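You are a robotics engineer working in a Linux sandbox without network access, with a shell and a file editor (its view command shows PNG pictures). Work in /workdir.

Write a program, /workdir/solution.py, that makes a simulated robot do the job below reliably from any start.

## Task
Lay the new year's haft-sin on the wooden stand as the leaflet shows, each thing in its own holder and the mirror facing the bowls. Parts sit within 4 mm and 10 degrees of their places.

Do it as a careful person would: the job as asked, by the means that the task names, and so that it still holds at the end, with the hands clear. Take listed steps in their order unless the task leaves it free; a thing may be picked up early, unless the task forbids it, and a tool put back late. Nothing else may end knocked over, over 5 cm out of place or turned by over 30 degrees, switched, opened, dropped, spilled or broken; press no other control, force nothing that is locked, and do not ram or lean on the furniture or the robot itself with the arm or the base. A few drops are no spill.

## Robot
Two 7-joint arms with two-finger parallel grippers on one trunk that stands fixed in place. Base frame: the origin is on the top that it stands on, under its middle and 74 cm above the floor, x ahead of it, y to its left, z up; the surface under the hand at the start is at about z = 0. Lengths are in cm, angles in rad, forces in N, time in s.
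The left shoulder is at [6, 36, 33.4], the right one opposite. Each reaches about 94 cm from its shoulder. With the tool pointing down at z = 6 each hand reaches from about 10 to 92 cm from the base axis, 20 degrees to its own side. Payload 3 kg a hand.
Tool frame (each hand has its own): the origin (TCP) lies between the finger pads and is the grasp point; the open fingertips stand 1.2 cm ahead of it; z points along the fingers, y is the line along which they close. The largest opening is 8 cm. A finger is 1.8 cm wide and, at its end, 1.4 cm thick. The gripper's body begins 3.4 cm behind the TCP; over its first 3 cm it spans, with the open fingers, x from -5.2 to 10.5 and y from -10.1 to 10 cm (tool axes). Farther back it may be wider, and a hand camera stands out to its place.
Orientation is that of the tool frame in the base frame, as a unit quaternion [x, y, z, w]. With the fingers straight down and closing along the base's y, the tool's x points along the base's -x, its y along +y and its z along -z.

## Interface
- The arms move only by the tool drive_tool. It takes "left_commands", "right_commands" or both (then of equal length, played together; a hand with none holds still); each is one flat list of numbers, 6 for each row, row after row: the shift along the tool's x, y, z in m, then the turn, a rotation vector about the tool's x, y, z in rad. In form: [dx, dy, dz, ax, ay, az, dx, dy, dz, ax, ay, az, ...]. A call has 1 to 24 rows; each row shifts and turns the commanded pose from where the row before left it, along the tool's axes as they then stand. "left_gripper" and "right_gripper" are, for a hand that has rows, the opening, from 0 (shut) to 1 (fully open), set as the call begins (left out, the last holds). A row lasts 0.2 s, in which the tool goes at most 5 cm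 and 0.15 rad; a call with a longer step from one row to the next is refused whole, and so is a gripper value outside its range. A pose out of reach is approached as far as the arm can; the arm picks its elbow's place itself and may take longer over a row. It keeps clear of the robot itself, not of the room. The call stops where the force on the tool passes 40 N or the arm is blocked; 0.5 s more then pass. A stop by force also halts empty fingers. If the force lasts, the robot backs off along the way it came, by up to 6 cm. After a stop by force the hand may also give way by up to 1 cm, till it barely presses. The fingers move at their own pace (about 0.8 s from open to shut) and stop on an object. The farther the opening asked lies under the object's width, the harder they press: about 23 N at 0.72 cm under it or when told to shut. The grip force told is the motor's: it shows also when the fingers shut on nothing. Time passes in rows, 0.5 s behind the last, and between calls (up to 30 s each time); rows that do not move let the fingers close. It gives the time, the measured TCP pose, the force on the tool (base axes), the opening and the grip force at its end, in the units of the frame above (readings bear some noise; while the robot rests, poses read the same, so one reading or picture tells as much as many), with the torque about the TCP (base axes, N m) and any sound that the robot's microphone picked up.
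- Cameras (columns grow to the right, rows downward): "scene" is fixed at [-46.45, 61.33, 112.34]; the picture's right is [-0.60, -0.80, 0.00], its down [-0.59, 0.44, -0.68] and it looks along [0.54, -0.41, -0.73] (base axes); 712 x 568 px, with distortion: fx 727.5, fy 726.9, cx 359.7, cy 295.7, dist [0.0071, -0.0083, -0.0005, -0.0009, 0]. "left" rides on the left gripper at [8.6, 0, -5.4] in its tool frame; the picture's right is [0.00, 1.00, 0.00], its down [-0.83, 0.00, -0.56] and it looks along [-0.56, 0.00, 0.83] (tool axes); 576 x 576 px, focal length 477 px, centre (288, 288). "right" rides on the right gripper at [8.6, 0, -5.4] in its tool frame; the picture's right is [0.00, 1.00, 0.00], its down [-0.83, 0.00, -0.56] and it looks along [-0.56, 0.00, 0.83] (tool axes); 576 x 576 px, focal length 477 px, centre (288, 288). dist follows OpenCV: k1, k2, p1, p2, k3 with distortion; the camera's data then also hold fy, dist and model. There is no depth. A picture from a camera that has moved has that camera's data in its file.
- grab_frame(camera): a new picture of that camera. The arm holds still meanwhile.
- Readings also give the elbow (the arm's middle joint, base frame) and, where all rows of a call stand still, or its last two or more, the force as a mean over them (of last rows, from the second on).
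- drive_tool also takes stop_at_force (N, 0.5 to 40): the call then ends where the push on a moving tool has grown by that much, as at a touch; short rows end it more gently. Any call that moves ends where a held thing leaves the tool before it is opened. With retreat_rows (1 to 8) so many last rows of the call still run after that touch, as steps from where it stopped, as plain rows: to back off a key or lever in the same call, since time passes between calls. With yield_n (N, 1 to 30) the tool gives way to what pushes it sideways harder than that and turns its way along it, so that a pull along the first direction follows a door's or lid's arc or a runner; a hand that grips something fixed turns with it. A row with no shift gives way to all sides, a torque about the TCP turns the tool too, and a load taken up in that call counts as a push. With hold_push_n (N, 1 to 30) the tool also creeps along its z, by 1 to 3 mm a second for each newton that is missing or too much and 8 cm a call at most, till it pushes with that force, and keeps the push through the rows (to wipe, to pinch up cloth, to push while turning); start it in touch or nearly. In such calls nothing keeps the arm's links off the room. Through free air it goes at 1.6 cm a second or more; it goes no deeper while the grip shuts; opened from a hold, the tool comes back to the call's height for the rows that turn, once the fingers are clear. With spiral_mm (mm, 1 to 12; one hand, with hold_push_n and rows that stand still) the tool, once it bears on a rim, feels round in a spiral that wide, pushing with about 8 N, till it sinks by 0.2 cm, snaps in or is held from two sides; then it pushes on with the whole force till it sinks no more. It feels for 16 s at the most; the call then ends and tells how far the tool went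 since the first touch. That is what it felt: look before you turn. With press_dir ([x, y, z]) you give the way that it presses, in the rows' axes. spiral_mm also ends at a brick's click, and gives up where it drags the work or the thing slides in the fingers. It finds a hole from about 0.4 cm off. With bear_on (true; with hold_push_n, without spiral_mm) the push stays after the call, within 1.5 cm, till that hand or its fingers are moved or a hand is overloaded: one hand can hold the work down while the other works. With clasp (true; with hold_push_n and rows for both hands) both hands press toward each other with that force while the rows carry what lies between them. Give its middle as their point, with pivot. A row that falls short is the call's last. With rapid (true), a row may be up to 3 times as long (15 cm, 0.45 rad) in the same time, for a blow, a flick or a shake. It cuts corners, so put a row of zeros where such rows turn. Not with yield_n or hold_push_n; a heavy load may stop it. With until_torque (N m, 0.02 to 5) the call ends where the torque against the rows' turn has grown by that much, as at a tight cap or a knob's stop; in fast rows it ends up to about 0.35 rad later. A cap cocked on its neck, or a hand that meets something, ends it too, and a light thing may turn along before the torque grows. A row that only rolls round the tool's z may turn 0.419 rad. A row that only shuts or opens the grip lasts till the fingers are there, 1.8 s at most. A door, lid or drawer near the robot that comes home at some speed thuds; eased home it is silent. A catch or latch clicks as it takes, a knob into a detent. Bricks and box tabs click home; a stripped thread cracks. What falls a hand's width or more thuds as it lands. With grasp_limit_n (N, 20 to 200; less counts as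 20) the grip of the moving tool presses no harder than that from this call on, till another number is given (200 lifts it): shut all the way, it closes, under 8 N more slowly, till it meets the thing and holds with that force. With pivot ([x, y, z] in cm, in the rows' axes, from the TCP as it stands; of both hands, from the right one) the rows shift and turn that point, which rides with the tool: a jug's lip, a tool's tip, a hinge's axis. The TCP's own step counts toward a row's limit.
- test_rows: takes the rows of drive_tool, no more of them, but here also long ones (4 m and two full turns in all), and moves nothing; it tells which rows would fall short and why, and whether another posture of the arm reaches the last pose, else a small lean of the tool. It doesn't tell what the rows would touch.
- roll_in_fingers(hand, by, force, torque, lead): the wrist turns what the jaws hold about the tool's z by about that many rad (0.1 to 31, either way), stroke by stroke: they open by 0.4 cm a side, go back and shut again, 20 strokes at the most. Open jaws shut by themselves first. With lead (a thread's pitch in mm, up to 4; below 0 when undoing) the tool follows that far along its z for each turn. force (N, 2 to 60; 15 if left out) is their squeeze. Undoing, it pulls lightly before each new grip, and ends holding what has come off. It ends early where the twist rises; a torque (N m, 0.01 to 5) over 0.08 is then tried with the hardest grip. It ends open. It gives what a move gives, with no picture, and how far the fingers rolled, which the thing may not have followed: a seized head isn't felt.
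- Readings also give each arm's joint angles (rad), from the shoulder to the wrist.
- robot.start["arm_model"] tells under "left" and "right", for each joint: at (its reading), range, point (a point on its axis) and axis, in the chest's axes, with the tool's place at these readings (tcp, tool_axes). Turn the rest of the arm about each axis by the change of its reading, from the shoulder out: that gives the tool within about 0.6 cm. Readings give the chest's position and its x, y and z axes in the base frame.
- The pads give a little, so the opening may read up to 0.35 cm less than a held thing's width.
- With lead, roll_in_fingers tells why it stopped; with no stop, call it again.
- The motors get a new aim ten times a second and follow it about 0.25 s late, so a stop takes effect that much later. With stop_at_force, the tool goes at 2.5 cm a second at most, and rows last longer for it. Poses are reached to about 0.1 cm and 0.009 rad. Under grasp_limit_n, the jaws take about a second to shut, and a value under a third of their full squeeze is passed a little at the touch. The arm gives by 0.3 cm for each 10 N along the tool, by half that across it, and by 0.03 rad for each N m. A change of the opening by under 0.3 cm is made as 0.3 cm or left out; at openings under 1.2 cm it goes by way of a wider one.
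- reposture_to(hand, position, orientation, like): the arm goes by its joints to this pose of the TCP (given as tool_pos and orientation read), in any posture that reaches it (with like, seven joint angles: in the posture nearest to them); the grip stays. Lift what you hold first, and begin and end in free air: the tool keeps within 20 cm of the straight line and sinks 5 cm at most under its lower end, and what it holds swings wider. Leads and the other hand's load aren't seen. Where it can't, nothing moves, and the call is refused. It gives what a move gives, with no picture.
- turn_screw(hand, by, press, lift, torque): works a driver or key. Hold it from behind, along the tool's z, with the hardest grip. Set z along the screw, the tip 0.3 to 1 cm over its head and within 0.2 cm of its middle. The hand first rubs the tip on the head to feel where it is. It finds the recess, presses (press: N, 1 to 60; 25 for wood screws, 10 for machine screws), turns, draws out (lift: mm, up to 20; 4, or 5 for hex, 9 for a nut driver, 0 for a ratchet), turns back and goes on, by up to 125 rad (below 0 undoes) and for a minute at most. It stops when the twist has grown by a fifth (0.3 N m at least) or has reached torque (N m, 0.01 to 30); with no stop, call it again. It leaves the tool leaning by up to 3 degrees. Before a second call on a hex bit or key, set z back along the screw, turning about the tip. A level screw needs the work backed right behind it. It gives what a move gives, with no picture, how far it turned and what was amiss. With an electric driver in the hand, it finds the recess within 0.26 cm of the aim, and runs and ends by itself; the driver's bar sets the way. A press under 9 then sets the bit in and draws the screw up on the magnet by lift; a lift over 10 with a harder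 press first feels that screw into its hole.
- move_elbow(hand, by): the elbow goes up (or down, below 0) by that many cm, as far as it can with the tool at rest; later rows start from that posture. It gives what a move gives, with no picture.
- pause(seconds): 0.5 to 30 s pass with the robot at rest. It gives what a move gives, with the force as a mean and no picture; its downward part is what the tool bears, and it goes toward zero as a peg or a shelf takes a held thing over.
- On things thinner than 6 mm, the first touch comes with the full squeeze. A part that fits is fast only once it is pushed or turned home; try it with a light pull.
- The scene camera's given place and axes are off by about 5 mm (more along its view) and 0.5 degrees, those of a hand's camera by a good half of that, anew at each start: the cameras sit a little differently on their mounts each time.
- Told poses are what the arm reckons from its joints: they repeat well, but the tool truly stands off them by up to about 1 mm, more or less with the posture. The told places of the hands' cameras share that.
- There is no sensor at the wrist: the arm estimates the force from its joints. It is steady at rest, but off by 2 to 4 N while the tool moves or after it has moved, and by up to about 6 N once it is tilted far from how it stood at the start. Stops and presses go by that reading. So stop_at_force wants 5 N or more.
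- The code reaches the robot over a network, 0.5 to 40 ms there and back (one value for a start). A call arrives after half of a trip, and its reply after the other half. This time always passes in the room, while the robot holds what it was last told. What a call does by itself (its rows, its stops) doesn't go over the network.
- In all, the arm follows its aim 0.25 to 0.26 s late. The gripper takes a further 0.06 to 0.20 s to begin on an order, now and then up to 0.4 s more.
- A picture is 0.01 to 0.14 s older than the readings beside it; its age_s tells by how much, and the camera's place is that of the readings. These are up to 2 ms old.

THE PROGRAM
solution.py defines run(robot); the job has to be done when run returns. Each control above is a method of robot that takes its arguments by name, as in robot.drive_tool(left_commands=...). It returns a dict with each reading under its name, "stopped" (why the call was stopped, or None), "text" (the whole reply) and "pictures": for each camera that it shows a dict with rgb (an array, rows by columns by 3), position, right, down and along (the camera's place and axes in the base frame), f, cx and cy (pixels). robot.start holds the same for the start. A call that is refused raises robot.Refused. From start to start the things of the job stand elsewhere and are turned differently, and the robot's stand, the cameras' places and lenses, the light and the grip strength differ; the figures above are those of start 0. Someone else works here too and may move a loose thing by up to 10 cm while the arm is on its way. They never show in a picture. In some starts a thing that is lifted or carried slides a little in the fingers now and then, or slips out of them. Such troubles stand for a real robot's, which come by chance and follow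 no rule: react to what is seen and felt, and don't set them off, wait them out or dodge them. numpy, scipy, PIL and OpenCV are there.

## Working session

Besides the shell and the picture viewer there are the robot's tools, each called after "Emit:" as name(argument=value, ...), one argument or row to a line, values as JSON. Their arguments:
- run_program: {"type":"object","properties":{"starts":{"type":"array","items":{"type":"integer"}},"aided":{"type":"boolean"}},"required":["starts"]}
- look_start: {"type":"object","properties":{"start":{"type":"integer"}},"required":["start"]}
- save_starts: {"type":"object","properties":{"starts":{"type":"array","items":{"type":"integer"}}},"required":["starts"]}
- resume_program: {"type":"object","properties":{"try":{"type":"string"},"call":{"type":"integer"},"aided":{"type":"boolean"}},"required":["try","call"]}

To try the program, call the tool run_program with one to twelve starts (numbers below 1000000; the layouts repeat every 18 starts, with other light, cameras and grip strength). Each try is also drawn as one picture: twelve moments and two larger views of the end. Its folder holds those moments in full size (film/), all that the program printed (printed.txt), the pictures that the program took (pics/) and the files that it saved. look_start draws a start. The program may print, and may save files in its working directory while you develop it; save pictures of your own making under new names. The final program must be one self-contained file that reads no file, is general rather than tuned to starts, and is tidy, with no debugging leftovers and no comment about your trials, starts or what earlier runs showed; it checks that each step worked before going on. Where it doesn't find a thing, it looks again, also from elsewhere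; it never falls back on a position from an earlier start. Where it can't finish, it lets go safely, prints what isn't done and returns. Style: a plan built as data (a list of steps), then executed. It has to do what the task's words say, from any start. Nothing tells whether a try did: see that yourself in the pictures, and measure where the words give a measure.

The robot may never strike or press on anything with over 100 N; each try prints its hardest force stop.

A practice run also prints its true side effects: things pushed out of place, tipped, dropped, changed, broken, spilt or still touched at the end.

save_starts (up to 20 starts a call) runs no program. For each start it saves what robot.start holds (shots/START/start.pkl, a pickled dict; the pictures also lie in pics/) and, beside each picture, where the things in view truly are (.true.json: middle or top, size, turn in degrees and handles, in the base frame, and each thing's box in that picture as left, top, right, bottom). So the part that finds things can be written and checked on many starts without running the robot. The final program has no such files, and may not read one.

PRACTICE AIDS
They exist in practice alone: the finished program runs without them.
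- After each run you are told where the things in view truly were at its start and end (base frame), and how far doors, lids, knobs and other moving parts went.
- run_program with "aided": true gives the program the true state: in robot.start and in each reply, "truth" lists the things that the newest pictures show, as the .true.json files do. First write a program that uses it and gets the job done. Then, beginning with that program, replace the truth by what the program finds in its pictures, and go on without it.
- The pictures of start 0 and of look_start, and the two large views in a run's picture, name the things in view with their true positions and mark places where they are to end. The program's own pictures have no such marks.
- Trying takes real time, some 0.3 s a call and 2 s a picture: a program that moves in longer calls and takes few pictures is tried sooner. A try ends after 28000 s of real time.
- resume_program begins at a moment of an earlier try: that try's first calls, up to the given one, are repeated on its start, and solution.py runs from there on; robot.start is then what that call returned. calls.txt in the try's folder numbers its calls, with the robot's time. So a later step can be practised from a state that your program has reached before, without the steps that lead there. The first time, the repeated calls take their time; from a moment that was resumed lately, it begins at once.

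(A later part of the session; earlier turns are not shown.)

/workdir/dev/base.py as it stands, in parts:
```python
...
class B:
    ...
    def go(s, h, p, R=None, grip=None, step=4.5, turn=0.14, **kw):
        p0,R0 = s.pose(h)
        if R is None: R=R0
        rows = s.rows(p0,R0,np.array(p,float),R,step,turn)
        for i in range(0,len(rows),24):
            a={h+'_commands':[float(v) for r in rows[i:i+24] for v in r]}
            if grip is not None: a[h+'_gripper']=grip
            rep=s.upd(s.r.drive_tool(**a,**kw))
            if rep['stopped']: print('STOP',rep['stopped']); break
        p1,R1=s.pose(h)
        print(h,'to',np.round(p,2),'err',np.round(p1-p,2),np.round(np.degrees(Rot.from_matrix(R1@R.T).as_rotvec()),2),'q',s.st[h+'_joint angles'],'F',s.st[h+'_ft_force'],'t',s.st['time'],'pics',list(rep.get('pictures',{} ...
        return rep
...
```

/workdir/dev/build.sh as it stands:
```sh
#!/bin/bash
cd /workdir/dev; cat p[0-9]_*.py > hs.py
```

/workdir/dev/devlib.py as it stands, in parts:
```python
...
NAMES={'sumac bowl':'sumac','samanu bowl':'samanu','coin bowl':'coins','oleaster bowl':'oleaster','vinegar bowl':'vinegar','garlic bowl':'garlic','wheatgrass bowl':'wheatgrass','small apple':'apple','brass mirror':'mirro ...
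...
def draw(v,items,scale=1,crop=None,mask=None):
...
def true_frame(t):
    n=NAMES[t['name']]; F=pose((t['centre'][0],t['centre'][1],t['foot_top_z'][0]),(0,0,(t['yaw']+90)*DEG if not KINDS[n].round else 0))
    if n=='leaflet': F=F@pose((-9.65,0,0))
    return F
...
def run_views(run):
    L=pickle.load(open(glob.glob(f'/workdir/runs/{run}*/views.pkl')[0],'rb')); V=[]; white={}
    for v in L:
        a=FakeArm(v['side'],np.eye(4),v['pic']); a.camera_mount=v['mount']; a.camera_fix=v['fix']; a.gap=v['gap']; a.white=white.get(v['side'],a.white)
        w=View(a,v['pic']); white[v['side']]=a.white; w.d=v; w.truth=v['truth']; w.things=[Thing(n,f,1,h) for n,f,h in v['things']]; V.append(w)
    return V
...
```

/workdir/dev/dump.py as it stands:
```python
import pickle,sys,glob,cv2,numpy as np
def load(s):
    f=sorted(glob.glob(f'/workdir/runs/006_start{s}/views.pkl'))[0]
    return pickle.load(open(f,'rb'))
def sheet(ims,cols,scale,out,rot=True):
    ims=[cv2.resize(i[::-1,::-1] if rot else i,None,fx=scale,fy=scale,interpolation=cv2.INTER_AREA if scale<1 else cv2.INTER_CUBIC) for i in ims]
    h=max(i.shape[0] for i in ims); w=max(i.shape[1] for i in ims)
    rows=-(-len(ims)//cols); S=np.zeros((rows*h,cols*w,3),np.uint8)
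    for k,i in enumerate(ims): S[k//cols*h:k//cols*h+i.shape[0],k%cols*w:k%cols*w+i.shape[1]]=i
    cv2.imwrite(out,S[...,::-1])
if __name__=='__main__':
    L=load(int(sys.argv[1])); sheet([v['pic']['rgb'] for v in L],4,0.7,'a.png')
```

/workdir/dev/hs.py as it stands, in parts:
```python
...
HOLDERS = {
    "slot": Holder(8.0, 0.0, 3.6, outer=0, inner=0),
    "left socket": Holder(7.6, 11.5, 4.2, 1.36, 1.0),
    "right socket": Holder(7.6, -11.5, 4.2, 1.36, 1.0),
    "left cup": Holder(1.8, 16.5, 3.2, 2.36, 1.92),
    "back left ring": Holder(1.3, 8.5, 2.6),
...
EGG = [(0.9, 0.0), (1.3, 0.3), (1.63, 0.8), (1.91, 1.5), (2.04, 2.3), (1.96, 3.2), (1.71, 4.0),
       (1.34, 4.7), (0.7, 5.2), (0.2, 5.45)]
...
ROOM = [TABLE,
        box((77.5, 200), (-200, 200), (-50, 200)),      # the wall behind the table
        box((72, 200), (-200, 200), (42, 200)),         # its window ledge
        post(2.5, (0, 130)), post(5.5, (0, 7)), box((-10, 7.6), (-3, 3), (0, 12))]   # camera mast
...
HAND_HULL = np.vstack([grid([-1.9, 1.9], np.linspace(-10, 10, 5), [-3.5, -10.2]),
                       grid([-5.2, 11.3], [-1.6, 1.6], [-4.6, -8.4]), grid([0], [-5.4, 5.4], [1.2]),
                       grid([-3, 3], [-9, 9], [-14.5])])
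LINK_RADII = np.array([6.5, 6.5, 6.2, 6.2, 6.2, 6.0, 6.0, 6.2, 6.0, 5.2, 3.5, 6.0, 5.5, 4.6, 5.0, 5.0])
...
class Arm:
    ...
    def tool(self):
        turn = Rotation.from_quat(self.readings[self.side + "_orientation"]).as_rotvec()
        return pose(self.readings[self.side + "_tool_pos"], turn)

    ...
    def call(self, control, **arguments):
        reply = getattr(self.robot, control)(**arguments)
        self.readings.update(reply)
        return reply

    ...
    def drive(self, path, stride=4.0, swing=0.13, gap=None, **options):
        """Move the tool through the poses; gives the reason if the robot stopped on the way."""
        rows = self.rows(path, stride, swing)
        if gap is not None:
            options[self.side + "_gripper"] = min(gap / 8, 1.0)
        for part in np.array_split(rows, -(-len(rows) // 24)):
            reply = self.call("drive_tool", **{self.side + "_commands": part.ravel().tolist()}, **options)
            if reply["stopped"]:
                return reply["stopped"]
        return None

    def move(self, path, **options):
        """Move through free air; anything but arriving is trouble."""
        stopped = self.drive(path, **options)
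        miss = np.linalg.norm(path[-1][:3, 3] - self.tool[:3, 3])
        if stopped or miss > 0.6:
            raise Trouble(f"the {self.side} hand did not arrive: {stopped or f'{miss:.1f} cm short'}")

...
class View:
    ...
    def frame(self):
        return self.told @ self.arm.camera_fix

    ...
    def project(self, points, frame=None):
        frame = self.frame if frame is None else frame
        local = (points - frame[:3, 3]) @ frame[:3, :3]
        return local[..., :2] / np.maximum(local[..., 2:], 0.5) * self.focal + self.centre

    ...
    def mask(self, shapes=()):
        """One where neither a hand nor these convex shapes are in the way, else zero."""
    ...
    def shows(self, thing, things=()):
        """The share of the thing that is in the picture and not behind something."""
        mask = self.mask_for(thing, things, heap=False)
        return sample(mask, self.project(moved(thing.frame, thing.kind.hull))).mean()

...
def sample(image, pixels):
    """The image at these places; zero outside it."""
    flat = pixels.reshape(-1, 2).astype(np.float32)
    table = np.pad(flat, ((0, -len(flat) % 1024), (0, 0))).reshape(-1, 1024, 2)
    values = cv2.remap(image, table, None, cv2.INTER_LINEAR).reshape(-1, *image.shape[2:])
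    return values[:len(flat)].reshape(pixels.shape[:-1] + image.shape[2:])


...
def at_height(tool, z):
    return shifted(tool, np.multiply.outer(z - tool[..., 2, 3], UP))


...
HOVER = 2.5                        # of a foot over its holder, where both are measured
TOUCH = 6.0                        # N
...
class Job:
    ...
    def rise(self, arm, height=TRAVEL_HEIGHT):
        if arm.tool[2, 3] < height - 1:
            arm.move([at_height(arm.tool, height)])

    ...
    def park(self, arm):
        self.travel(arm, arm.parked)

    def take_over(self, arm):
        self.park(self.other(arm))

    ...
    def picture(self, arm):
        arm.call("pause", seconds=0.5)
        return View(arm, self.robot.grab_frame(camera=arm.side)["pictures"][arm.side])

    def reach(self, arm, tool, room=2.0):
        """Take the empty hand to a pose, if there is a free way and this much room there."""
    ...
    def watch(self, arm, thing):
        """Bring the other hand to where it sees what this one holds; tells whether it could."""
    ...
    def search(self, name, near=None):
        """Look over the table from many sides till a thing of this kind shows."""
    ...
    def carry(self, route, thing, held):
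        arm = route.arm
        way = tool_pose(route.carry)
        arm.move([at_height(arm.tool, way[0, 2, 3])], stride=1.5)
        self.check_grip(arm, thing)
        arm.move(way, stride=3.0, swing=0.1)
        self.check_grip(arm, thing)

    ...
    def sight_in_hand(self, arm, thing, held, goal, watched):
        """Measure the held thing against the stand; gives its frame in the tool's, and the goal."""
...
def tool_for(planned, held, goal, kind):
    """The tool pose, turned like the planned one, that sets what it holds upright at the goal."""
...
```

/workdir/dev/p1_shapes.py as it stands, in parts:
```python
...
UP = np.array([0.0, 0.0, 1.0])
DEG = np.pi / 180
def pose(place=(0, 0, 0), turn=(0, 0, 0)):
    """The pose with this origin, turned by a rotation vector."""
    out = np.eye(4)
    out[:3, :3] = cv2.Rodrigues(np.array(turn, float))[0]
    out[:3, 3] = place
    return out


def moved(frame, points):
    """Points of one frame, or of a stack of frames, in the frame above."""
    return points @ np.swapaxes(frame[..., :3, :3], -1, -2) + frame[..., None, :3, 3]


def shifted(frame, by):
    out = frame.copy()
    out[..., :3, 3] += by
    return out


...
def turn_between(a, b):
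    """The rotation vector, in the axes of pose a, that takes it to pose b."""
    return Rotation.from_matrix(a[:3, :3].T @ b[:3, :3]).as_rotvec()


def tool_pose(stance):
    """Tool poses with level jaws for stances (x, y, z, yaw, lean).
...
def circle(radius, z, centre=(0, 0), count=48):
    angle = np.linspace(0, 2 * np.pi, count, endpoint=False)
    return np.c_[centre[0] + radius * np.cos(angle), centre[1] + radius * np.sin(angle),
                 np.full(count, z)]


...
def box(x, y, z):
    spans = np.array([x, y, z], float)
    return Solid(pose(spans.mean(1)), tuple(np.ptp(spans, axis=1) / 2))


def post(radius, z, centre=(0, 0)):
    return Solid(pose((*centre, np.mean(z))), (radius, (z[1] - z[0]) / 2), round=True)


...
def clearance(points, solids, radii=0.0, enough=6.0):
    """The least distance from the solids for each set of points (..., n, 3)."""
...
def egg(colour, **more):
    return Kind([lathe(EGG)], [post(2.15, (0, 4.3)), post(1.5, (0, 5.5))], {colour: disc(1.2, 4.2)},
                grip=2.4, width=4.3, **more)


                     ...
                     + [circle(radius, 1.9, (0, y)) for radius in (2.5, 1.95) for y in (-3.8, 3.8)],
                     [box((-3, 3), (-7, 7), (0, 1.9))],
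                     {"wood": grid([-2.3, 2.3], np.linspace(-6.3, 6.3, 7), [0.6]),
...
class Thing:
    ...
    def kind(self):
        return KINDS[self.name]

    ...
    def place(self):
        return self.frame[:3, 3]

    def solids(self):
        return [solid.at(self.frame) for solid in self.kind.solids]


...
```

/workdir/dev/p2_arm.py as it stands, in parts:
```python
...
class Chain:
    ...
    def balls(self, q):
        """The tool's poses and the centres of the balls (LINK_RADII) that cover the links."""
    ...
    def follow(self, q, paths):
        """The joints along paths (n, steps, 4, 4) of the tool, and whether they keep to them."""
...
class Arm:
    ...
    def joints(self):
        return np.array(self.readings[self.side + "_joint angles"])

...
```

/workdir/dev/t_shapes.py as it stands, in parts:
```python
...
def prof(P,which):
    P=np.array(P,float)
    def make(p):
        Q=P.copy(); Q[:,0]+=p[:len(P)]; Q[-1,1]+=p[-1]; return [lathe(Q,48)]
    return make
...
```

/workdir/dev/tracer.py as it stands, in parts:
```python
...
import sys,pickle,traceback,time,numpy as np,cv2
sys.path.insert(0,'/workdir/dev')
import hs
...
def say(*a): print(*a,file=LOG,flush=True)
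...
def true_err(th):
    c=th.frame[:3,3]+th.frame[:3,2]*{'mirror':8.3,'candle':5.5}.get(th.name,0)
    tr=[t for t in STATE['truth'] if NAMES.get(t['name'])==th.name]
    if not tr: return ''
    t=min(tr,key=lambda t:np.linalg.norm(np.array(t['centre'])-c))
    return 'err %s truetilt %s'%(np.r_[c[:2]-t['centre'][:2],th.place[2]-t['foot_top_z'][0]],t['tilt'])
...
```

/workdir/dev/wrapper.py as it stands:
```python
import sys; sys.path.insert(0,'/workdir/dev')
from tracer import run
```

```bash
cd /workdir/dev; python3 - <<'E'
s=open('p1_shapes.py').read()
s=s.replace("grip=2.4, width=4.3, **more)","grip=2.5, short=0.45, width=4.3, **more)")
s=s.replace("[box((-3, 3), (-7, 7), (0, 1.9))],","[box((-3, 3), (-7, 7), (0, 0.6)), *[post(2.5, (0, 1.9), (0, y)) for y in (-3.8, 3.8)]],")
open('p1_shapes.py','w').write(s)
E
./build.sh; cat > ../solution.py <<'E'
import sys; sys.path.insert(0,'/workdir/dev')
import tracer
from tracer import *
def seat(self, route, thing, held, goal, rim):
    arm, planned = route.arm, tool_pose(route.carry[-1])
    arm.move([tool_for(planned, held, shifted(goal, (rim + HOVER) * UP), thing.kind)], stride=2.0)
    thing.frame = arm.tool @ held
    watched = thing.kind.watched and rim > 0 and self.watch(arm, thing)
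    held, seen = self.sight_in_hand(arm, thing, held, goal, watched)
    k=sum(t.holder is not None for t in self.things); a=k*2.4
    off=np.array([np.cos(a),np.sin(a),0])*0.3*(rim>0)
    aim = seen @ pose(off)
    arm.move([tool_for(planned, held, shifted(aim, (rim + 0.7) * UP), thing.kind)], stride=0.8)
    seated = shifted(arm.tool, aim[:3, 3] - (arm.tool @ held)[:3, 3])
    touched = arm.drive([shifted(seated, (rim + 0.5) * UP), shifted(seated, -0.6 * UP)], stride=0.15, stop_at_force=TOUCH)
    say('   first',off,(arm.tool@held)[:3,3]-seen[:3,3], 'force',arm.readings[arm.side+'_ft_force'])
    t0=arm.readings['time']
    r=arm.call('drive_tool',**{arm.side+'_commands':[0.0]*6},hold_push_n=6,spiral_mm=4,press_dir=(-UP@arm.tool[:3,:3]).tolist())
    say('   spiral',round(r['time']-t0,1),(arm.tool@held)[:3,3]-seen[:3,3],'turn',turn_between(seated,arm.tool)/DEG,'force',arm.readings[arm.side+'_ft_force'],'|',r['stopped'],'|',r['text'][:260].split('time')[0].replace('\n',' '))
    self.picture(arm); say('   truth',true_err(replace(thing,frame=arm.tool@held)))
    thing.frame = arm.tool @ held
    self.take_over(arm)
Job.seat=seat
E
grep -n "^def run" -A12 hs.py | head -5
```

```text
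1489:def run(robot):
1490-    job = Job(robot)
1491-    job.survey()
1492-    for step in PLAN:
1493-        for _ in range(3):
```

Emit:
run_program(
  starts=[12],
  aided=true,
)

```text
start 12: the program ran to its end; ended at 786 s after 460 calls; force stops 0; side effects: none; picture: runs/014_start12/film.png
truly, at the start (base frame, cm): sumac bowl middle [32.4, -35.2, 2.3], turned -35.0 degrees; samanu bowl middle [29.3, 29.1, 2.0], turned -13.0 degrees; coin bowl middle [38.7, -46.6, 2.0], turned 133.0 degrees; oleaster bowl middle [9.9, 8.1, 2.4], turned 2.0 degrees; garlic bowl middle [16.8, -20.5, 2.9], turned 62.0 degrees; wheatgrass bowl middle [10.1, -1.2, 4.4], turned -75.0 degrees; small apple middle [32.4, 43.1, 2.6], turned -139.0 degrees; brass mirror middle [55.1, 20.1, 9.1], turned -111.0 degrees; red taper candle middle [54.7, 27.3, 6.3], turned -111.0 degrees; blue wooden egg middle [28.1, -25.6, 2.7], turned 16.0 degrees; red taper candle middle [50.0, 15.2, 6.3], turned -111.0 degrees; yellow wooden egg middle [49.9, -21.3, 2.7], turned 15.0 degrees; leaflet middle [65.9, -22.5, 13.3], turned -88.0 degrees; egg rest middle [43.0, -31.5, 1.0], turned -90.0 degrees; candle holder middle [53.5, 20.8, 1.4], turned -111.0 degrees; wooden stand middle [33.2, 0.0, 2.1], turned -90.0 degrees
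truly, at the end (base frame, cm): sumac bowl middle [27.3, 16.0, 4.1], turned 10.0 degrees; samanu bowl middle [26.7, 8.1, 3.8], turned -94.0 degrees; coin bowl middle [26.3, -0.1, 3.8], turned 94.0 degrees; oleaster bowl middle [26.7, -8.0, 4.2], turned 142.0 degrees; vinegar bowl middle [27.3, -16.0, 3.6], turned 31.0 degrees; garlic bowl middle [34.4, 8.5, 4.7], turned 137.0 degrees; wheatgrass bowl middle [34.2, 0.0, 6.2], turned 165.0 degrees; small apple middle [34.2, -8.7, 4.4], turned 61.0 degrees; brass mirror middle [41.0, 0.0, 10.1], turned -90.0 degrees; red taper candle middle [40.6, -11.5, 7.3], turned -152.0 degrees; blue wooden egg middle [34.8, 16.6, 4.5], turned 79.0 degrees; red taper candle middle [40.7, 11.5, 7.3], turned -104.0 degrees; yellow wooden egg middle [34.8, -16.4, 4.6], turned -48.0 degrees
```

```bash
cd /workdir; cp dev/wrapper.py solution.py; grep -E "^LAY|first|spiral|truth|TROUBLE|sits (F|T)" runs/014_start12/trace.txt | cut -c1-330 | sed 's/  */ /g'
```

```text
LAY mirror slot t 71.6 call 57
 first [0.3 0. 0. ] [0.26 0.03 0.05] force [-1.3, -1.3, 0.2]
 spiral 17.0 [ 0.04 0.1 -0.05] turn [-0.41 -0.08 -0.32] force [2.8, -2.7, 3.3] | None | 
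 truth err [0.03 0.08 0.1 ] truetilt 0
 sits True
LAY candle left socket t 132.2 call 87
 first [-0.22 0.2 0. ] [-0.15 0.16 2.12] force [0.7, -0.5, -0.2]
 spiral 19.4 [-0.4 0.29 -0.14] turn [-0.16 -0.06 -1.13] force [3.5, -5.8, 4.7] | None | 
 truth err [-0.16 0.18 0.13] truetilt 3
 sits False
LAY candle right socket t 187.8 call 116
 first [ 0.03 -0.3 0. ] [ 0.09 -0.36 2.23] force [-0.6, -1.8, 2.1]
 spiral 5.6 [ 0.25 -0.08 -0.16] turn [-0.46 0.41 0. ] force [-1.0, -0.7, 2.8] | stopped in row 1 (left hand): it sank and bears again, or is held from two sides; the commanded pose is now the measured one | 
 truth err [ 0.03 -0.22 0.06] truetilt 2
 sits True
LAY wheatgrass back middle ring t 230.3 call 144
 first [0.18 0.24 0. ] [0.21 0.27 0.45] force [2.4, -3.4, 3.1]
 spiral 6.6 [-0. 0.04 -0.29] turn [-0.33 -0.13 0.15] force [1.2, -3.6, 5.0] | stopped in row 1 (left hand): it sank and bears again, or is held from two sides; the commanded pose is now the measured one | 
 truth err [-0.12 -0.07 -0.08] truetilt 0
 sits True
LAY apple back right ring t 272.8 call 171
 first [-0.3 -0.05 0. ] [-0.31 -0.03 0.1 ] force [1.3, -2.7, 3.2]
 spiral 16.9 [-0.06 -0.15 0.05] turn [ 0.13 -0.29 -0.54] force [5.7, -3.2, 7.1] | None | 
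 truth err [-0.13 -0.1 0.27] truetilt 0
 sits False
LAY garlic back left ring t 329.2 call 199
 first [ 0.25 -0.16 0. ] [ 0.16 -0.16 0.38] force [-0.3, 0.5, 0.5]
 spiral 17.6 [ 0.41 -0.42 -0.06] turn [ 1.06 -0.34 -0.09] force [0.4, 7.6, 6.6] | None | 
 truth err [0.11 0.03 0.33] truetilt 9
 sits True
LAY yellow egg right cup t 389.9 call 228
 first [-0.08 0.29 0. ] [-0.03 0.22 0.45] force [-0.1, -3.8, 2.9]
 spiral 6.4 [ 0.01 -0.16 -0.22] turn [0.15 0.17 0.08] force [-0.4, -1.4, 2.4] | stopped in row 1 (left hand): it sank and bears again, or is held from two sides; the commanded pose is now the measured one | 
 truth err [-0.08 -0.35 0.07] truetilt 3
 sits True
LAY blue egg left cup t 438.7 call 257
 first [-0.14 -0.27 0. ] [-0.04 -0.17 -0.14] force [1.2, -1.8, 2.4]
 spiral 5.9 [ 0.01 -0.01 -0.26] turn [-0.13 -0.69 -0.83] force [3.6, -3.3, 1.1] | stopped in row 1 (left hand): it sank and bears again, or is held from two sides; the commanded pose is now the measured one | 
 truth err [ 0.08 -0.18 -0.06] truetilt 1
 sits True
LAY samanu second front ring t 481.5 call 284
 first [0.28 0.1 0. ] [0.27 0.16 0.58] force [-0.1, -0.1, 1.3]
 spiral 8.5 [-0.06 0.01 -0.18] turn [ 0.24 -0.12 0.91] force [1.2, 0.5, 1.2] | stopped in row 1 (right hand): it sank and bears again, or is held from two sides; the commanded pose is now the measured one | 
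 truth err [-0.07 -0.02 0.01] truetilt 1
 sits True
LAY sumac first front ring t 530.1 call 314
 first [-0.28 0.11 0. ] [-0.28 0.16 0.5 ] force [2.3, -0.6, 1.1]
 spiral 4.0 [-0.11 0.04 -0.22] turn [-0.12 0.27 -0.65] force [1.2, 1.6, 0.7] | stopped in row 1 (right hand): it sank and bears again, or is held from two sides; the commanded pose is now the measured one | 
 truth err [-0.03 0.04 -0.02] truetilt 0
 sits True
LAY vinegar fifth front ring t 571.1 call 341
 first [ 0. -0. 0.] [ 0. -0.06 0.01] force [2.6, 0.0, 2.3]
 spiral 17.2 [ 0.12 -0.08 -0.1 ] turn [ 0.91 -0.1 -0.75] force [-0.1, 0.6, 6.6] | None | 
 truth err [ 0.12 0.02 -0.1 ] truetilt 0
 sits False
 first [ 0.13 -0.27 0. ] [ 0.26 -0.24 0.53] force [0.3, 0.0, 1.9]
 spiral 12.5 [ 0.6 -0.34 0.04] turn [-0.48 0.35 -0.51] force [-0.2, 1.7, 2.4] | stopped in row 1 (left hand): it sank and bears again, or is held from two sides; the commanded pose is now the measured one | 
 truth err [ 0.37 -0.25 0.55] truetilt 10
 sits True
LAY oleaster fourth front ring t 678.6 call 397
 first [0.09 0.29 0. ] [0.04 0.28 0.48] force [-0.5, -1.9, 1.5]
 spiral 3.9 [ 0. 0.05 -0.16] turn [0. 0. 0.] force [0.1, -0.3, 2.8] | stopped in row 1 (right hand): it sank and bears again, or is held from two sides; the commanded pose is now the measured one | 
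 truth err [-0.03 0.07 0.06] truetilt 1
 sits True
LAY coins third front ring t 726.6 call 427
 first [-0.26 -0.15 0. ] [-0.21 -0.17 -0.22] force [-1.1, -0.3, 1.6]
 spiral 4.4 [-0.06 -0.23 -0.22] turn [ 0.58 0.03 -0.62] force [-1.7, 0.2, 1.5] | stopped in row 1 (right hand): it sank and bears again, or is held from two sides; the commanded pose is now the measured one | 
 truth err [-0.07 -0.04 -0.02] truetilt 0
 sits True
```

```bash
cd /workdir/dev; python3 - <<'E'
from devlib import *
for r in ('013_start5','013_start6','013_start0','011','014'):
    V=run_views(r); T={}
    for v in V:
        for t in v.truth: T[t['name']+(str(t['centre'][1]>V[-1].things[0].place[1]) if 'taper' in t['name'] else '')]=t
    st=V[-1].things[0]; out=[]
    for th in V[-1].things:
        if th.holder:
            h=HOLDERS[th.holder]; t=min([t for t in T.values() if NAMES.get(t['name'])==th.name],key=lambda t:np.linalg.norm(np.array(t['centre'][:2])-th.place[:2]))
            out.append(f"{th.name[:3]}({t['centre'][0]-33.2-h.x:.1f},{t['centre'][1]-T['wooden stand']['centre'][1]-h.y:.1f},{t['foot_top_z'][0]})")
    print(r,T['wooden stand']['centre'],T['wooden stand']['foot_top_z'],*out)
ims=[]
for r in ('013_start5','013_start6'):
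  V=run_views(r)
  for name in ('blue egg','yellow egg','apple'):
    c=[]
    for i,v in enumerate(V):
        for t in v.truth:
            if NAMES.get(t['name'])==name and t['foot_top_z'][0]<0.1:
                th=Thing(name,true_frame(t)); d=th.place+2.5*UP-v.frame[:3,3]
                if v.shows(th)>.99: c.append((np.linalg.norm(d)*(-d[2]/np.linalg.norm(d))**3,i,th))
    c.sort(key=lambda x:x[0])
    for _,i,th in c[:2]:
        d=np.linalg.norm(th.place-V[i].frame[:3,3]); sc=min(4,d/7.5)
        ims.append(draw(V[i],[(th.frame,[circle(2.0,0.,count=12)])],sc,300) if 0 else cv2.getRectSubPix(cv2.resize(V[i].rgb.astype('u1'),None,fx=sc/1.6,fy=sc/1.6,interpolation=cv2.INTER_CUBIC),(300,300),tuple(map(float,V[i].project(th.place+2.6*UP)*sc/1.6))))
sheet(ims,6,1,'a.png')
E
```

```text
013_start5 [33.2, -5.0, 2.1] [0.0, 4.2] mir(0.0,0.1,1.8) gar(-0.0,0.0,1.8) yel(-0.0,0.0,1.8) blu(-0.1,0.0,1.8) app(0.2,0.1,1.8) sam(-0.1,0.0,1.8) can(-0.0,0.0,1.8) whe(-0.1,0.1,1.8) sum(-0.0,0.0,1.8) ole(-0.0,-0.1,1.8) can(-0.0,0.0,1.8)
013_start6 [33.2, 10.0, 2.1] [0.0, 4.2] mir(0.0,0.0,1.8) sum(-0.0,0.0,1.8) vin(-0.0,0.0,1.8) yel(-0.1,0.1,1.8) blu(0.1,0.1,1.8) app(0.1,0.0,1.8) can(-0.0,0.0,1.8) can(-0.0,0.0,1.8) whe(0.1,0.0,1.8) sam(-0.1,0.0,1.8) gar(0.1,0.0,1.8)
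013_start0 [33.2, 10.0, 2.1] [0.0, 4.2] mir(0.0,0.0,1.8) sam(-0.0,0.1,1.8) vin(-0.0,0.0,1.8) gar(-0.1,0.0,1.8) yel(-0.0,-0.2,1.8) blu(-0.1,0.0,1.8) whe(-0.1,0.0,1.8) can(-0.0,0.0,1.8) can(-0.0,0.0,1.8)
011 [33.2, 10.0, 2.1] [0.0, 4.2] mir(0.0,-0.1,1.8) yel(-0.0,0.0,1.8) app(0.2,0.1,1.8) can(-0.0,0.0,1.8) gar(0.1,0.0,1.8) whe(0.0,0.0,1.8) can(-0.0,0.0,1.8)
014 [33.1, 0.0, 2.1] [0.0, 4.2] mir(-0.2,0.0,1.8) sum(-0.2,0.0,1.8) sam(-0.1,0.1,1.8) ole(-0.1,0.0,1.8) yel(-0.2,0.1,1.7) blu(-0.2,0.1,1.8) app(-0.3,-0.2,1.8) can(-0.1,0.0,1.8) can(-0.2,0.0,1.8) whe(0.0,0.0,1.8) gar(-0.1,0.0,1.8) vin(-0.2,0.0,1.8)
```

View /workdir/dev/a.png

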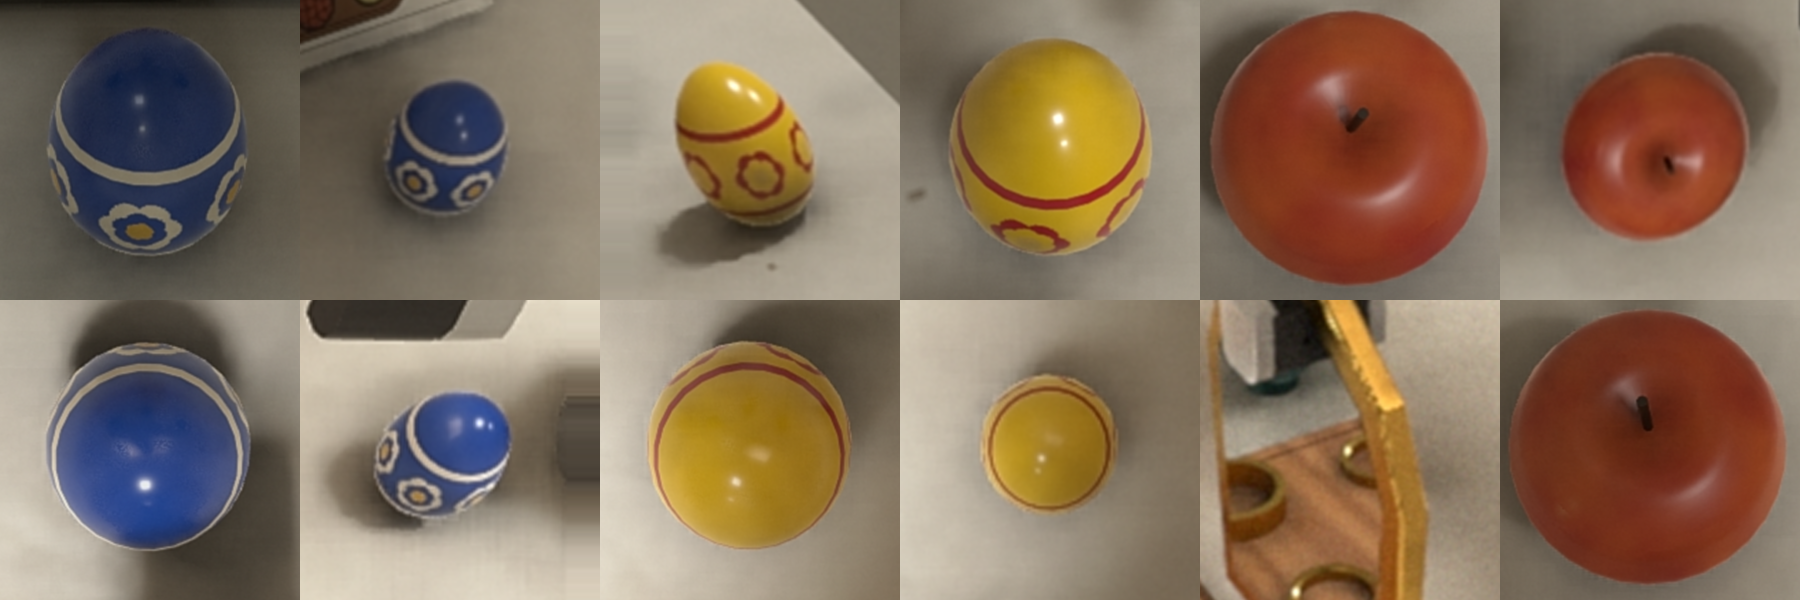

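```bash
cd /workdir/dev; python3 - <<'E'
from devlib import *
P=np.array(EGG); zs=np.arange(0.5,4.4,0.05); acc={}
for r in ('013_start5','013_start6','013_start0','011','014','013_start1'):
  V=run_views(r)
  for name in ('blue egg','yellow egg'):
    for i,v in enumerate(V):
        for t in v.truth:
            if NAMES.get(t['name'])==name and t['foot_top_z'][0]<0.1 and t['tilt']==0 and i>15:
                th=Thing(name,true_frame(t)); d=np.linalg.norm(th.place+2.5*UP-v.frame[:3,3])
                if v.shows(th,v.things)>.97 and d<36:
                    m=v.mask(); prof=[]
                    for z in zs:
                        rr=np.interp(z,P[:,1],P[:,0]); sl=(np.interp(z+.2,P[:,1],P[:,0])-np.interp(z-.2,P[:,1],P[:,0]))/.4
                        p=moved(th.frame,circle(rr,z,count=90)); n=np.c_[circle(1,0,count=90)[:,:2],np.full(90,-sl)]; n/=np.linalg.norm(n,axis=1,keepdims=True)
                        w=v.frame[:3,3]-p; w/=np.linalg.norm(w,axis=1,keepdims=True); ok=(w*n).sum(1)>.45
                        c=sample(v.log,v.project(p))
                        val=(c[:,0]-c[:,2]+.9)/.9 if name[0]=='b' else (c[:,0]-c[:,1]-.15)/.6
                        prof.append(val[ok].mean() if ok.sum()>4 else np.nan)
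                    acc.setdefault(name,[]).append(prof)
for n,a in acc.items():
    a=np.array(a); print(n,len(a)); m=np.nanmedian(a,0); print(' '.join(f'{z:.2f}:{x:.1f}' for z,x in zip(zs,m) if not np.isnan(x) and (z<1.5 or 3<z<4)))
E
```

```text
blue egg 17
3.00:0.7 3.05:0.7 3.10:0.7 3.15:0.7 3.20:0.7 3.25:0.7 3.30:0.7 3.35:0.7 3.40:0.6 3.45:0.6 3.50:0.5 3.55:0.5 3.60:0.5 3.65:0.5 3.70:0.5 3.75:0.5 3.80:0.7 3.85:0.9 3.90:1.0 3.95:1.1
yellow egg 5
1.00:0.0 1.05:0.1 1.10:0.1 1.15:0.2 1.20:0.3 1.25:0.3 1.30:0.3 1.35:0.2 1.40:0.2 1.45:0.1 3.00:0.3 3.05:0.3 3.10:0.4 3.15:0.5 3.20:0.5 3.25:0.4 3.30:0.3 3.35:0.2 3.40:0.2 3.45:0.2 3.50:0.1 3.55:0.1 3.60:0.1 3.65:0.1 3.70:0.1 3.75:0.1 3.80:0.1 3.85:0.2 3.90:0.4 3.95:0.6<stdin>:21: RuntimeWarning: All-NaN slice encountered
```

```bash
cd /workdir/dev; python3 - <<'E' 2>/dev/null
from devlib import *
P=np.array(EGG); zs=np.arange(0.5,4.7,0.04); acc={}
for r in ('013_start5','013_start6','013_start0','011','014','013_start1','013_start3'):
  V=run_views(r)
  for name in ('blue egg','yellow egg'):
    for i,v in enumerate(V):
        for t in v.truth:
            if NAMES.get(t['name'])==name and t['foot_top_z'][0]<0.1 and t['tilt']==0 and i>15:
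                th=Thing(name,true_frame(t)); d=np.linalg.norm(th.place+2.5*UP-v.frame[:3,3])
                if v.shows(th,v.things)>.97 and d<45:
                    prof=[]
                    for z in zs:
                        rr=np.interp(z,P[:,1],P[:,0]); sl=(np.interp(z+.2,P[:,1],P[:,0])-np.interp(z-.2,P[:,1],P[:,0]))/.4
                        p=moved(th.frame,circle(rr,z,count=90)); n=np.c_[circle(1,0,count=90)[:,:2],np.full(90,-sl)]; n/=np.linalg.norm(n,axis=1,keepdims=True)
                        w=v.frame[:3,3]-p; w/=np.linalg.norm(w,axis=1,keepdims=True); ok=(w*n).sum(1)>.35
                        c=sample(v.log,v.project(p))
                        val=(c[:,0]-c[:,2]+.9)/.9 if name[0]=='b' else (c[:,0]-c[:,1]-.15)/.6
                        prof.append(val[ok].mean() if ok.sum()>4 else np.nan)
                    acc.setdefault(name,[]).append(prof)
for n,a in acc.items():
    a=np.array(a); print(n,len(a)); m=np.nanmedian(a,0); print(' '.join(f'{z:.2f}:{x:.2f}' for z,x in zip(zs,m) if not np.isnan(x) and (z<1.6 or 3.65<z<4.4)))
E
```

```text
blue egg 22
0.62:1.02 0.66:1.01 0.70:1.00 0.74:0.99 0.78:0.98 0.82:0.97 0.86:0.96 0.90:0.95 0.94:0.95 0.98:1.02 1.02:1.02 1.06:1.02 1.10:1.03 1.14:1.03 1.18:1.03 1.22:1.03 1.26:1.02 1.30:1.00 1.34:0.99 1.38:0.93 1.42:0.89 1.46:0.89 1.50:0.85 1.54:0.82 1.58:0.79 3.66:0.49 3.70:0.53 3.74:0.61 3.78:0.69 3.82:0.78 3.86:0.92 3.90:0.94 3.94:0.99 3.98:0.98 4.02:0.96 4.06:0.91 4.10:0.87 4.14:0.75 4.18:0.63 4.22:0.52 4.26:0.44 4.30:0.37 4.34:0.32 4.38:0.29
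yellow egg 7
0.78:-0.08 0.82:-0.06 0.86:-0.04 0.90:-0.03 0.94:-0.01 0.98:0.01 1.02:0.04 1.06:0.08 1.10:0.13 1.14:0.18 1.18:0.22 1.22:0.26 1.26:0.27 1.30:0.26 1.34:0.22 1.38:0.12 1.42:0.10 1.46:0.09 1.50:0.08 1.54:0.08 1.58:0.08 3.66:0.10 3.70:0.12 3.74:0.15 3.78:0.20 3.82:0.28 3.86:0.37 3.90:0.49 3.94:0.58 3.98:0.65 4.02:0.62 4.06:0.52 4.10:0.44 4.14:0.38 4.18:0.21 4.22:0.16 4.26:0.13 4.30:0.09 4.34:0.09 4.38:0.08
```

```bash
cd /workdir/dev; cat > ../solution.py <<'E'
import sys,re; sys.path.insert(0,'/workdir/dev')
from devlib import *
def run(robot):
    job=Job(robot); L,R=job.arms; out=open('probe.txt','w'); rng=np.random.default_rng(1)
    for a in job.arms: job.rise(a,40)
    for a in sorted(job.arms, key=lambda arm: -arm.sign * arm.tool[1, 3]): job.park(a)
    idle=L.chain.solids(L.joints)
    for yaw,lean in ((-80,-24),(-10,-10),(-140,-20)):
        if not job.reach(R,tool_pose([32,5,32,yaw*DEG,lean*DEG]),1.0): print('no',yaw,file=out); continue
        for tx,ty,tz in [(6,36,z) for z in (3,14,28)]+[(14,40,3),(14,40,28),(-2,26,3),(-2,26,28),(0,0,3),(0,0,25),(6,-36,5)]:
            end=tool_pose([tx,ty,tz,yaw*DEG,lean*DEG]); mid=at_height(R.tool,tz)
            rows=R.rows([mid,end],100,2); r=robot.test_rows(right_commands=rows.ravel().tolist())['text']
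            m=re.search(r'row \d+: (.*?); short by ([\d.]+) cm',r)
            if not m: print(yaw,(tx,ty,tz),r[:100],file=out); continue
            d=np.linalg.norm(end[:3,3]-mid[:3,3]); f=1-float(m.group(2))/d
            path=np.array([at_height(R.tool,z) for z in np.linspace(32,tz,5)]+[shifted(mid,k*f*(end-mid)[:3,3]) for k in np.linspace(0,1,8)])
            q,ok=R.chain.follow(R.joints[None],path[None]); q=q[0,-1:]; tool,c=R.chain.balls(q); hp=moved(tool,HAND_HULL)
            print(yaw,(tx,ty,tz),m.group(1)[-28:],path[-1][:3,3].round(),ok[0],*['%s %.1f/%.1f'%(n,clearance(hp,S,enough=20.)[0],clearance(c[:,7:],S,LINK_RADII[7:],enough=20.)[0]) for n,S in (('mast',ROOM[3:]),('foot',idle[:3]),('idle',idle[3:]),('own',R.chain.foot))],file=out,flush=True)
E
```

```text
(no output)
```

Emit:
run_program(
  starts=[12],
  aided=true,
)

```text
start 12: the program ran to its end; ended at 21 s after 38 calls; force stops 0; side effects: none; picture: runs/015_start12/film.png
truly, at the start (base frame, cm): sumac bowl middle [32.4, -35.2, 2.3], turned -35.0 degrees; samanu bowl middle [29.3, 29.1, 2.0], turned -13.0 degrees; coin bowl middle [38.7, -46.6, 2.0], turned 133.0 degrees; oleaster bowl middle [9.9, 8.1, 2.4], turned 2.0 degrees; garlic bowl middle [16.8, -20.5, 2.9], turned 62.0 degrees; wheatgrass bowl middle [10.1, -1.2, 4.4], turned -75.0 degrees; small apple middle [32.4, 43.1, 2.6], turned -139.0 degrees; brass mirror middle [55.1, 20.1, 9.1], turned -111.0 degrees; red taper candle middle [54.7, 27.3, 6.3], turned -111.0 degrees; blue wooden egg middle [28.1, -25.6, 2.7], turned 16.0 degrees; red taper candle middle [50.0, 15.2, 6.3], turned -111.0 degrees; yellow wooden egg middle [49.9, -21.3, 2.7], turned 15.0 degrees; leaflet middle [65.9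, -22.5, 13.3], turned -88.0 degrees; egg rest middle [43.0, -31.5, 1.0], turned -90.0 degrees; candle holder middle [53.5, 20.8, 1.4], turned -111.0 degrees; wooden stand middle [33.2, 0.0, 2.1], turned -90.0 degrees
truly, at the end (base frame, cm): samanu bowl middle [29.3, 29.1, 2.0], turned -13.0 degrees; oleaster bowl middle [9.9, 8.1, 2.4], turned 2.0 degrees; garlic bowl middle [16.8, -20.5, 2.9], turned 62.0 degrees; wheatgrass bowl middle [10.1, -1.2, 4.4], turned -75.0 degrees; small apple middle [32.4, 43.1, 2.6], turned -139.0 degrees; brass mirror middle [55.1, 20.1, 9.1], turned -111.0 degrees; red taper candle middle [54.7, 27.3, 6.3], turned -111.0 degrees; blue wooden egg middle [28.1, -25.6, 2.7], turned 16.0 degrees; red taper candle middle [50.0, 15.2, 6.3], turned -111.0 degrees; yellow wooden egg middle [49.9, -21.3, 2.7], turned 15.0 degrees; wooden stand middle [33.2, 0.0, 2.1], turned -90.0 degrees; candle holder middle [53.5, 20.8, 1.4], turned -111.0 degrees
```

```bash
cd /workdir; cp dev/wrapper.py solution.py; cat runs/015_start12/probe.txt | sed 's/20.0/-/g; s/  */ /g'
```

```text
-80 (6, 36, 3) would meet the robot's body [17. 23. 3.] True mast 10.5/5.4 foot 1.8/8.5 idle 12.0/6.6 own -/-
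-80 (6, 36, 14) would meet the robot's body [15. 26. 14.] True mast 14.7/-3.5 foot -0.1/6.1 idle 0.8/2.0 own -/-
-80 (6, 36, 28) arm would meet the other arm [20. 20. 28.] True mast 13.1/-4.2 foot 8.1/17.4 idle 1.0/9.0 own -/-
-80 (14, 40, 3) would meet the robot's body [20. 28. 3.] True mast 16.3/4.8 foot 2.1/3.6 idle 11.1/1.9 own -/-
-80 (14, 40, 28) arm would meet the other arm [22. 25. 28.] True mast 18.0/-2.6 foot 7.9/14.3 idle 1.6/6.2 own -/-
-80 (-2, 26, 3) would meet the robot's body [10. 19. 3.] True mast 6.5/-0.7 foot 1.6/11.3 idle 12.3/11.5 own -/-
-80 (-2, 26, 28) arm would meet the other arm [14. 16. 28.] True mast 6.6/-3.1 foot 7.7/18.5 idle 1.3/10.4 own -/-
-80 (0, 0, 3) would meet the robot's body [13. 2. 3.] False mast -2.3/-1.8 foot 16.5/- idle -/- own 19.9/13.8
-80 (0, 0, 25) would meet the robot's body [ 7. 1. 25.] True mast -0.8/-1.3 foot -/- idle 15.1/- own -/15.0
-80 (6, -36, 5) would meet the robot's body [ 18. -18. 5.] False mast 12.9/16.9 foot -/- idle -/- own 10.7/10.8
-10 (6, 36, 3) would meet the robot's body [17. 23. 3.] True mast 12.0/6.5 foot 0.6/7.4 idle 10.8/3.5 own -/-
-10 (6, 36, 14) arm would meet the other arm [17. 23. 14.] True mast 13.4/5.0 foot 3.8/8.4 idle 2.2/1.7 own -/-
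-10 (6, 36, 28) arm would meet the other arm [20. 19. 28.] True mast 17.1/4.4 foot 7.8/15.3 idle 1.9/8.1 own -/-
-10 (14, 40, 3) would meet the robot's body [22. 25. 3.] True mast 16.6/9.2 foot 2.3/6.7 idle 13.4/2.4 own -/-
-10 (14, 40, 28) arm would meet the other arm [24. 21. 28.] True mast -/7.5 foot 8.4/17.3 idle 1.4/10.1 own -/-
-10 (-2, 26, 3) would meet the robot's body [12. 18. 3.] True mast 5.1/1.0 foot 2.8/9.0 idle 9.8/4.6 own -/-
-10 (-2, 26, 28) arm would meet the other arm [16. 15. 28.] True mast 11.2/0.4 foot 8.5/15.9 idle 1.3/9.0 own -/-
-10 (0, 0, 3) would meet the robot's body [12. 2. 3.] True mast -1.0/-3.6 foot 15.2/- idle 19.1/19.4 own 18.7/18.8
-10 (0, 0, 25) would meet the robot's body [ 6. 1. 25.] True mast 1.7/-3.0 foot 18.8/- idle 14.1/- own -/19.6
-10 (6, -36, 5) s end (1 is at the shoulder) [ 18. -17. 5.] False mast 8.4/7.9 foot -/- idle -/- own 8.1/10.4
-140 (6, 36, 3) would meet the robot's body [19. 20. 3.] True mast 12.9/4.3 foot 2.5/9.4 idle 10.1/6.3 own -/-
-140 (6, 36, 14) arm would meet the other arm [17. 23. 14.] True mast 16.1/0.5 foot 1.1/7.3 idle -0.9/1.3 own -/-
-140 (6, 36, 28) arm would meet the other arm [22. 17. 28.] True mast 17.5/1.2 foot 9.1/16.9 idle 1.9/9.9 own -/-
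-140 (14, 40, 3) would meet the robot's body [23. 23. 3.] True mast 17.3/6.4 foot 3.0/8.8 idle 10.0/4.5 own -/-
-140 (14, 40, 28) arm would meet the other arm [25. 19. 28.] True mast -/2.6 foot 9.0/16.3 idle 2.2/9.2 own -/-
-140 (-2, 26, 3) would meet the robot's body [10. 19. 3.] True mast 5.6/-2.6 foot -0.2/8.9 idle 12.6/9.1 own -/-
-140 (-2, 26, 28) arm would meet the other arm [16. 15. 28.] True mast 11.4/-3.4 foot 7.1/15.9 idle 1.5/9.9 own -/-
-140 (0, 0, 3) would meet the robot's body [10. 2. 3.] True mast -1.7/-2.1 foot 16.9/- idle -/- own 17.6/9.9
-140 (0, 0, 25) would meet the robot's body [ 6. 1. 25.] True mast -0.5/-4.0 foot -/- idle 16.5/- own 19.3/13.6
-140 (6, -36, 5) s end (1 is at the shoulder) [ 17. -19. 5.] False mast 5.4/4.0 foot -/- idle -/- own 16.6/4.0
```

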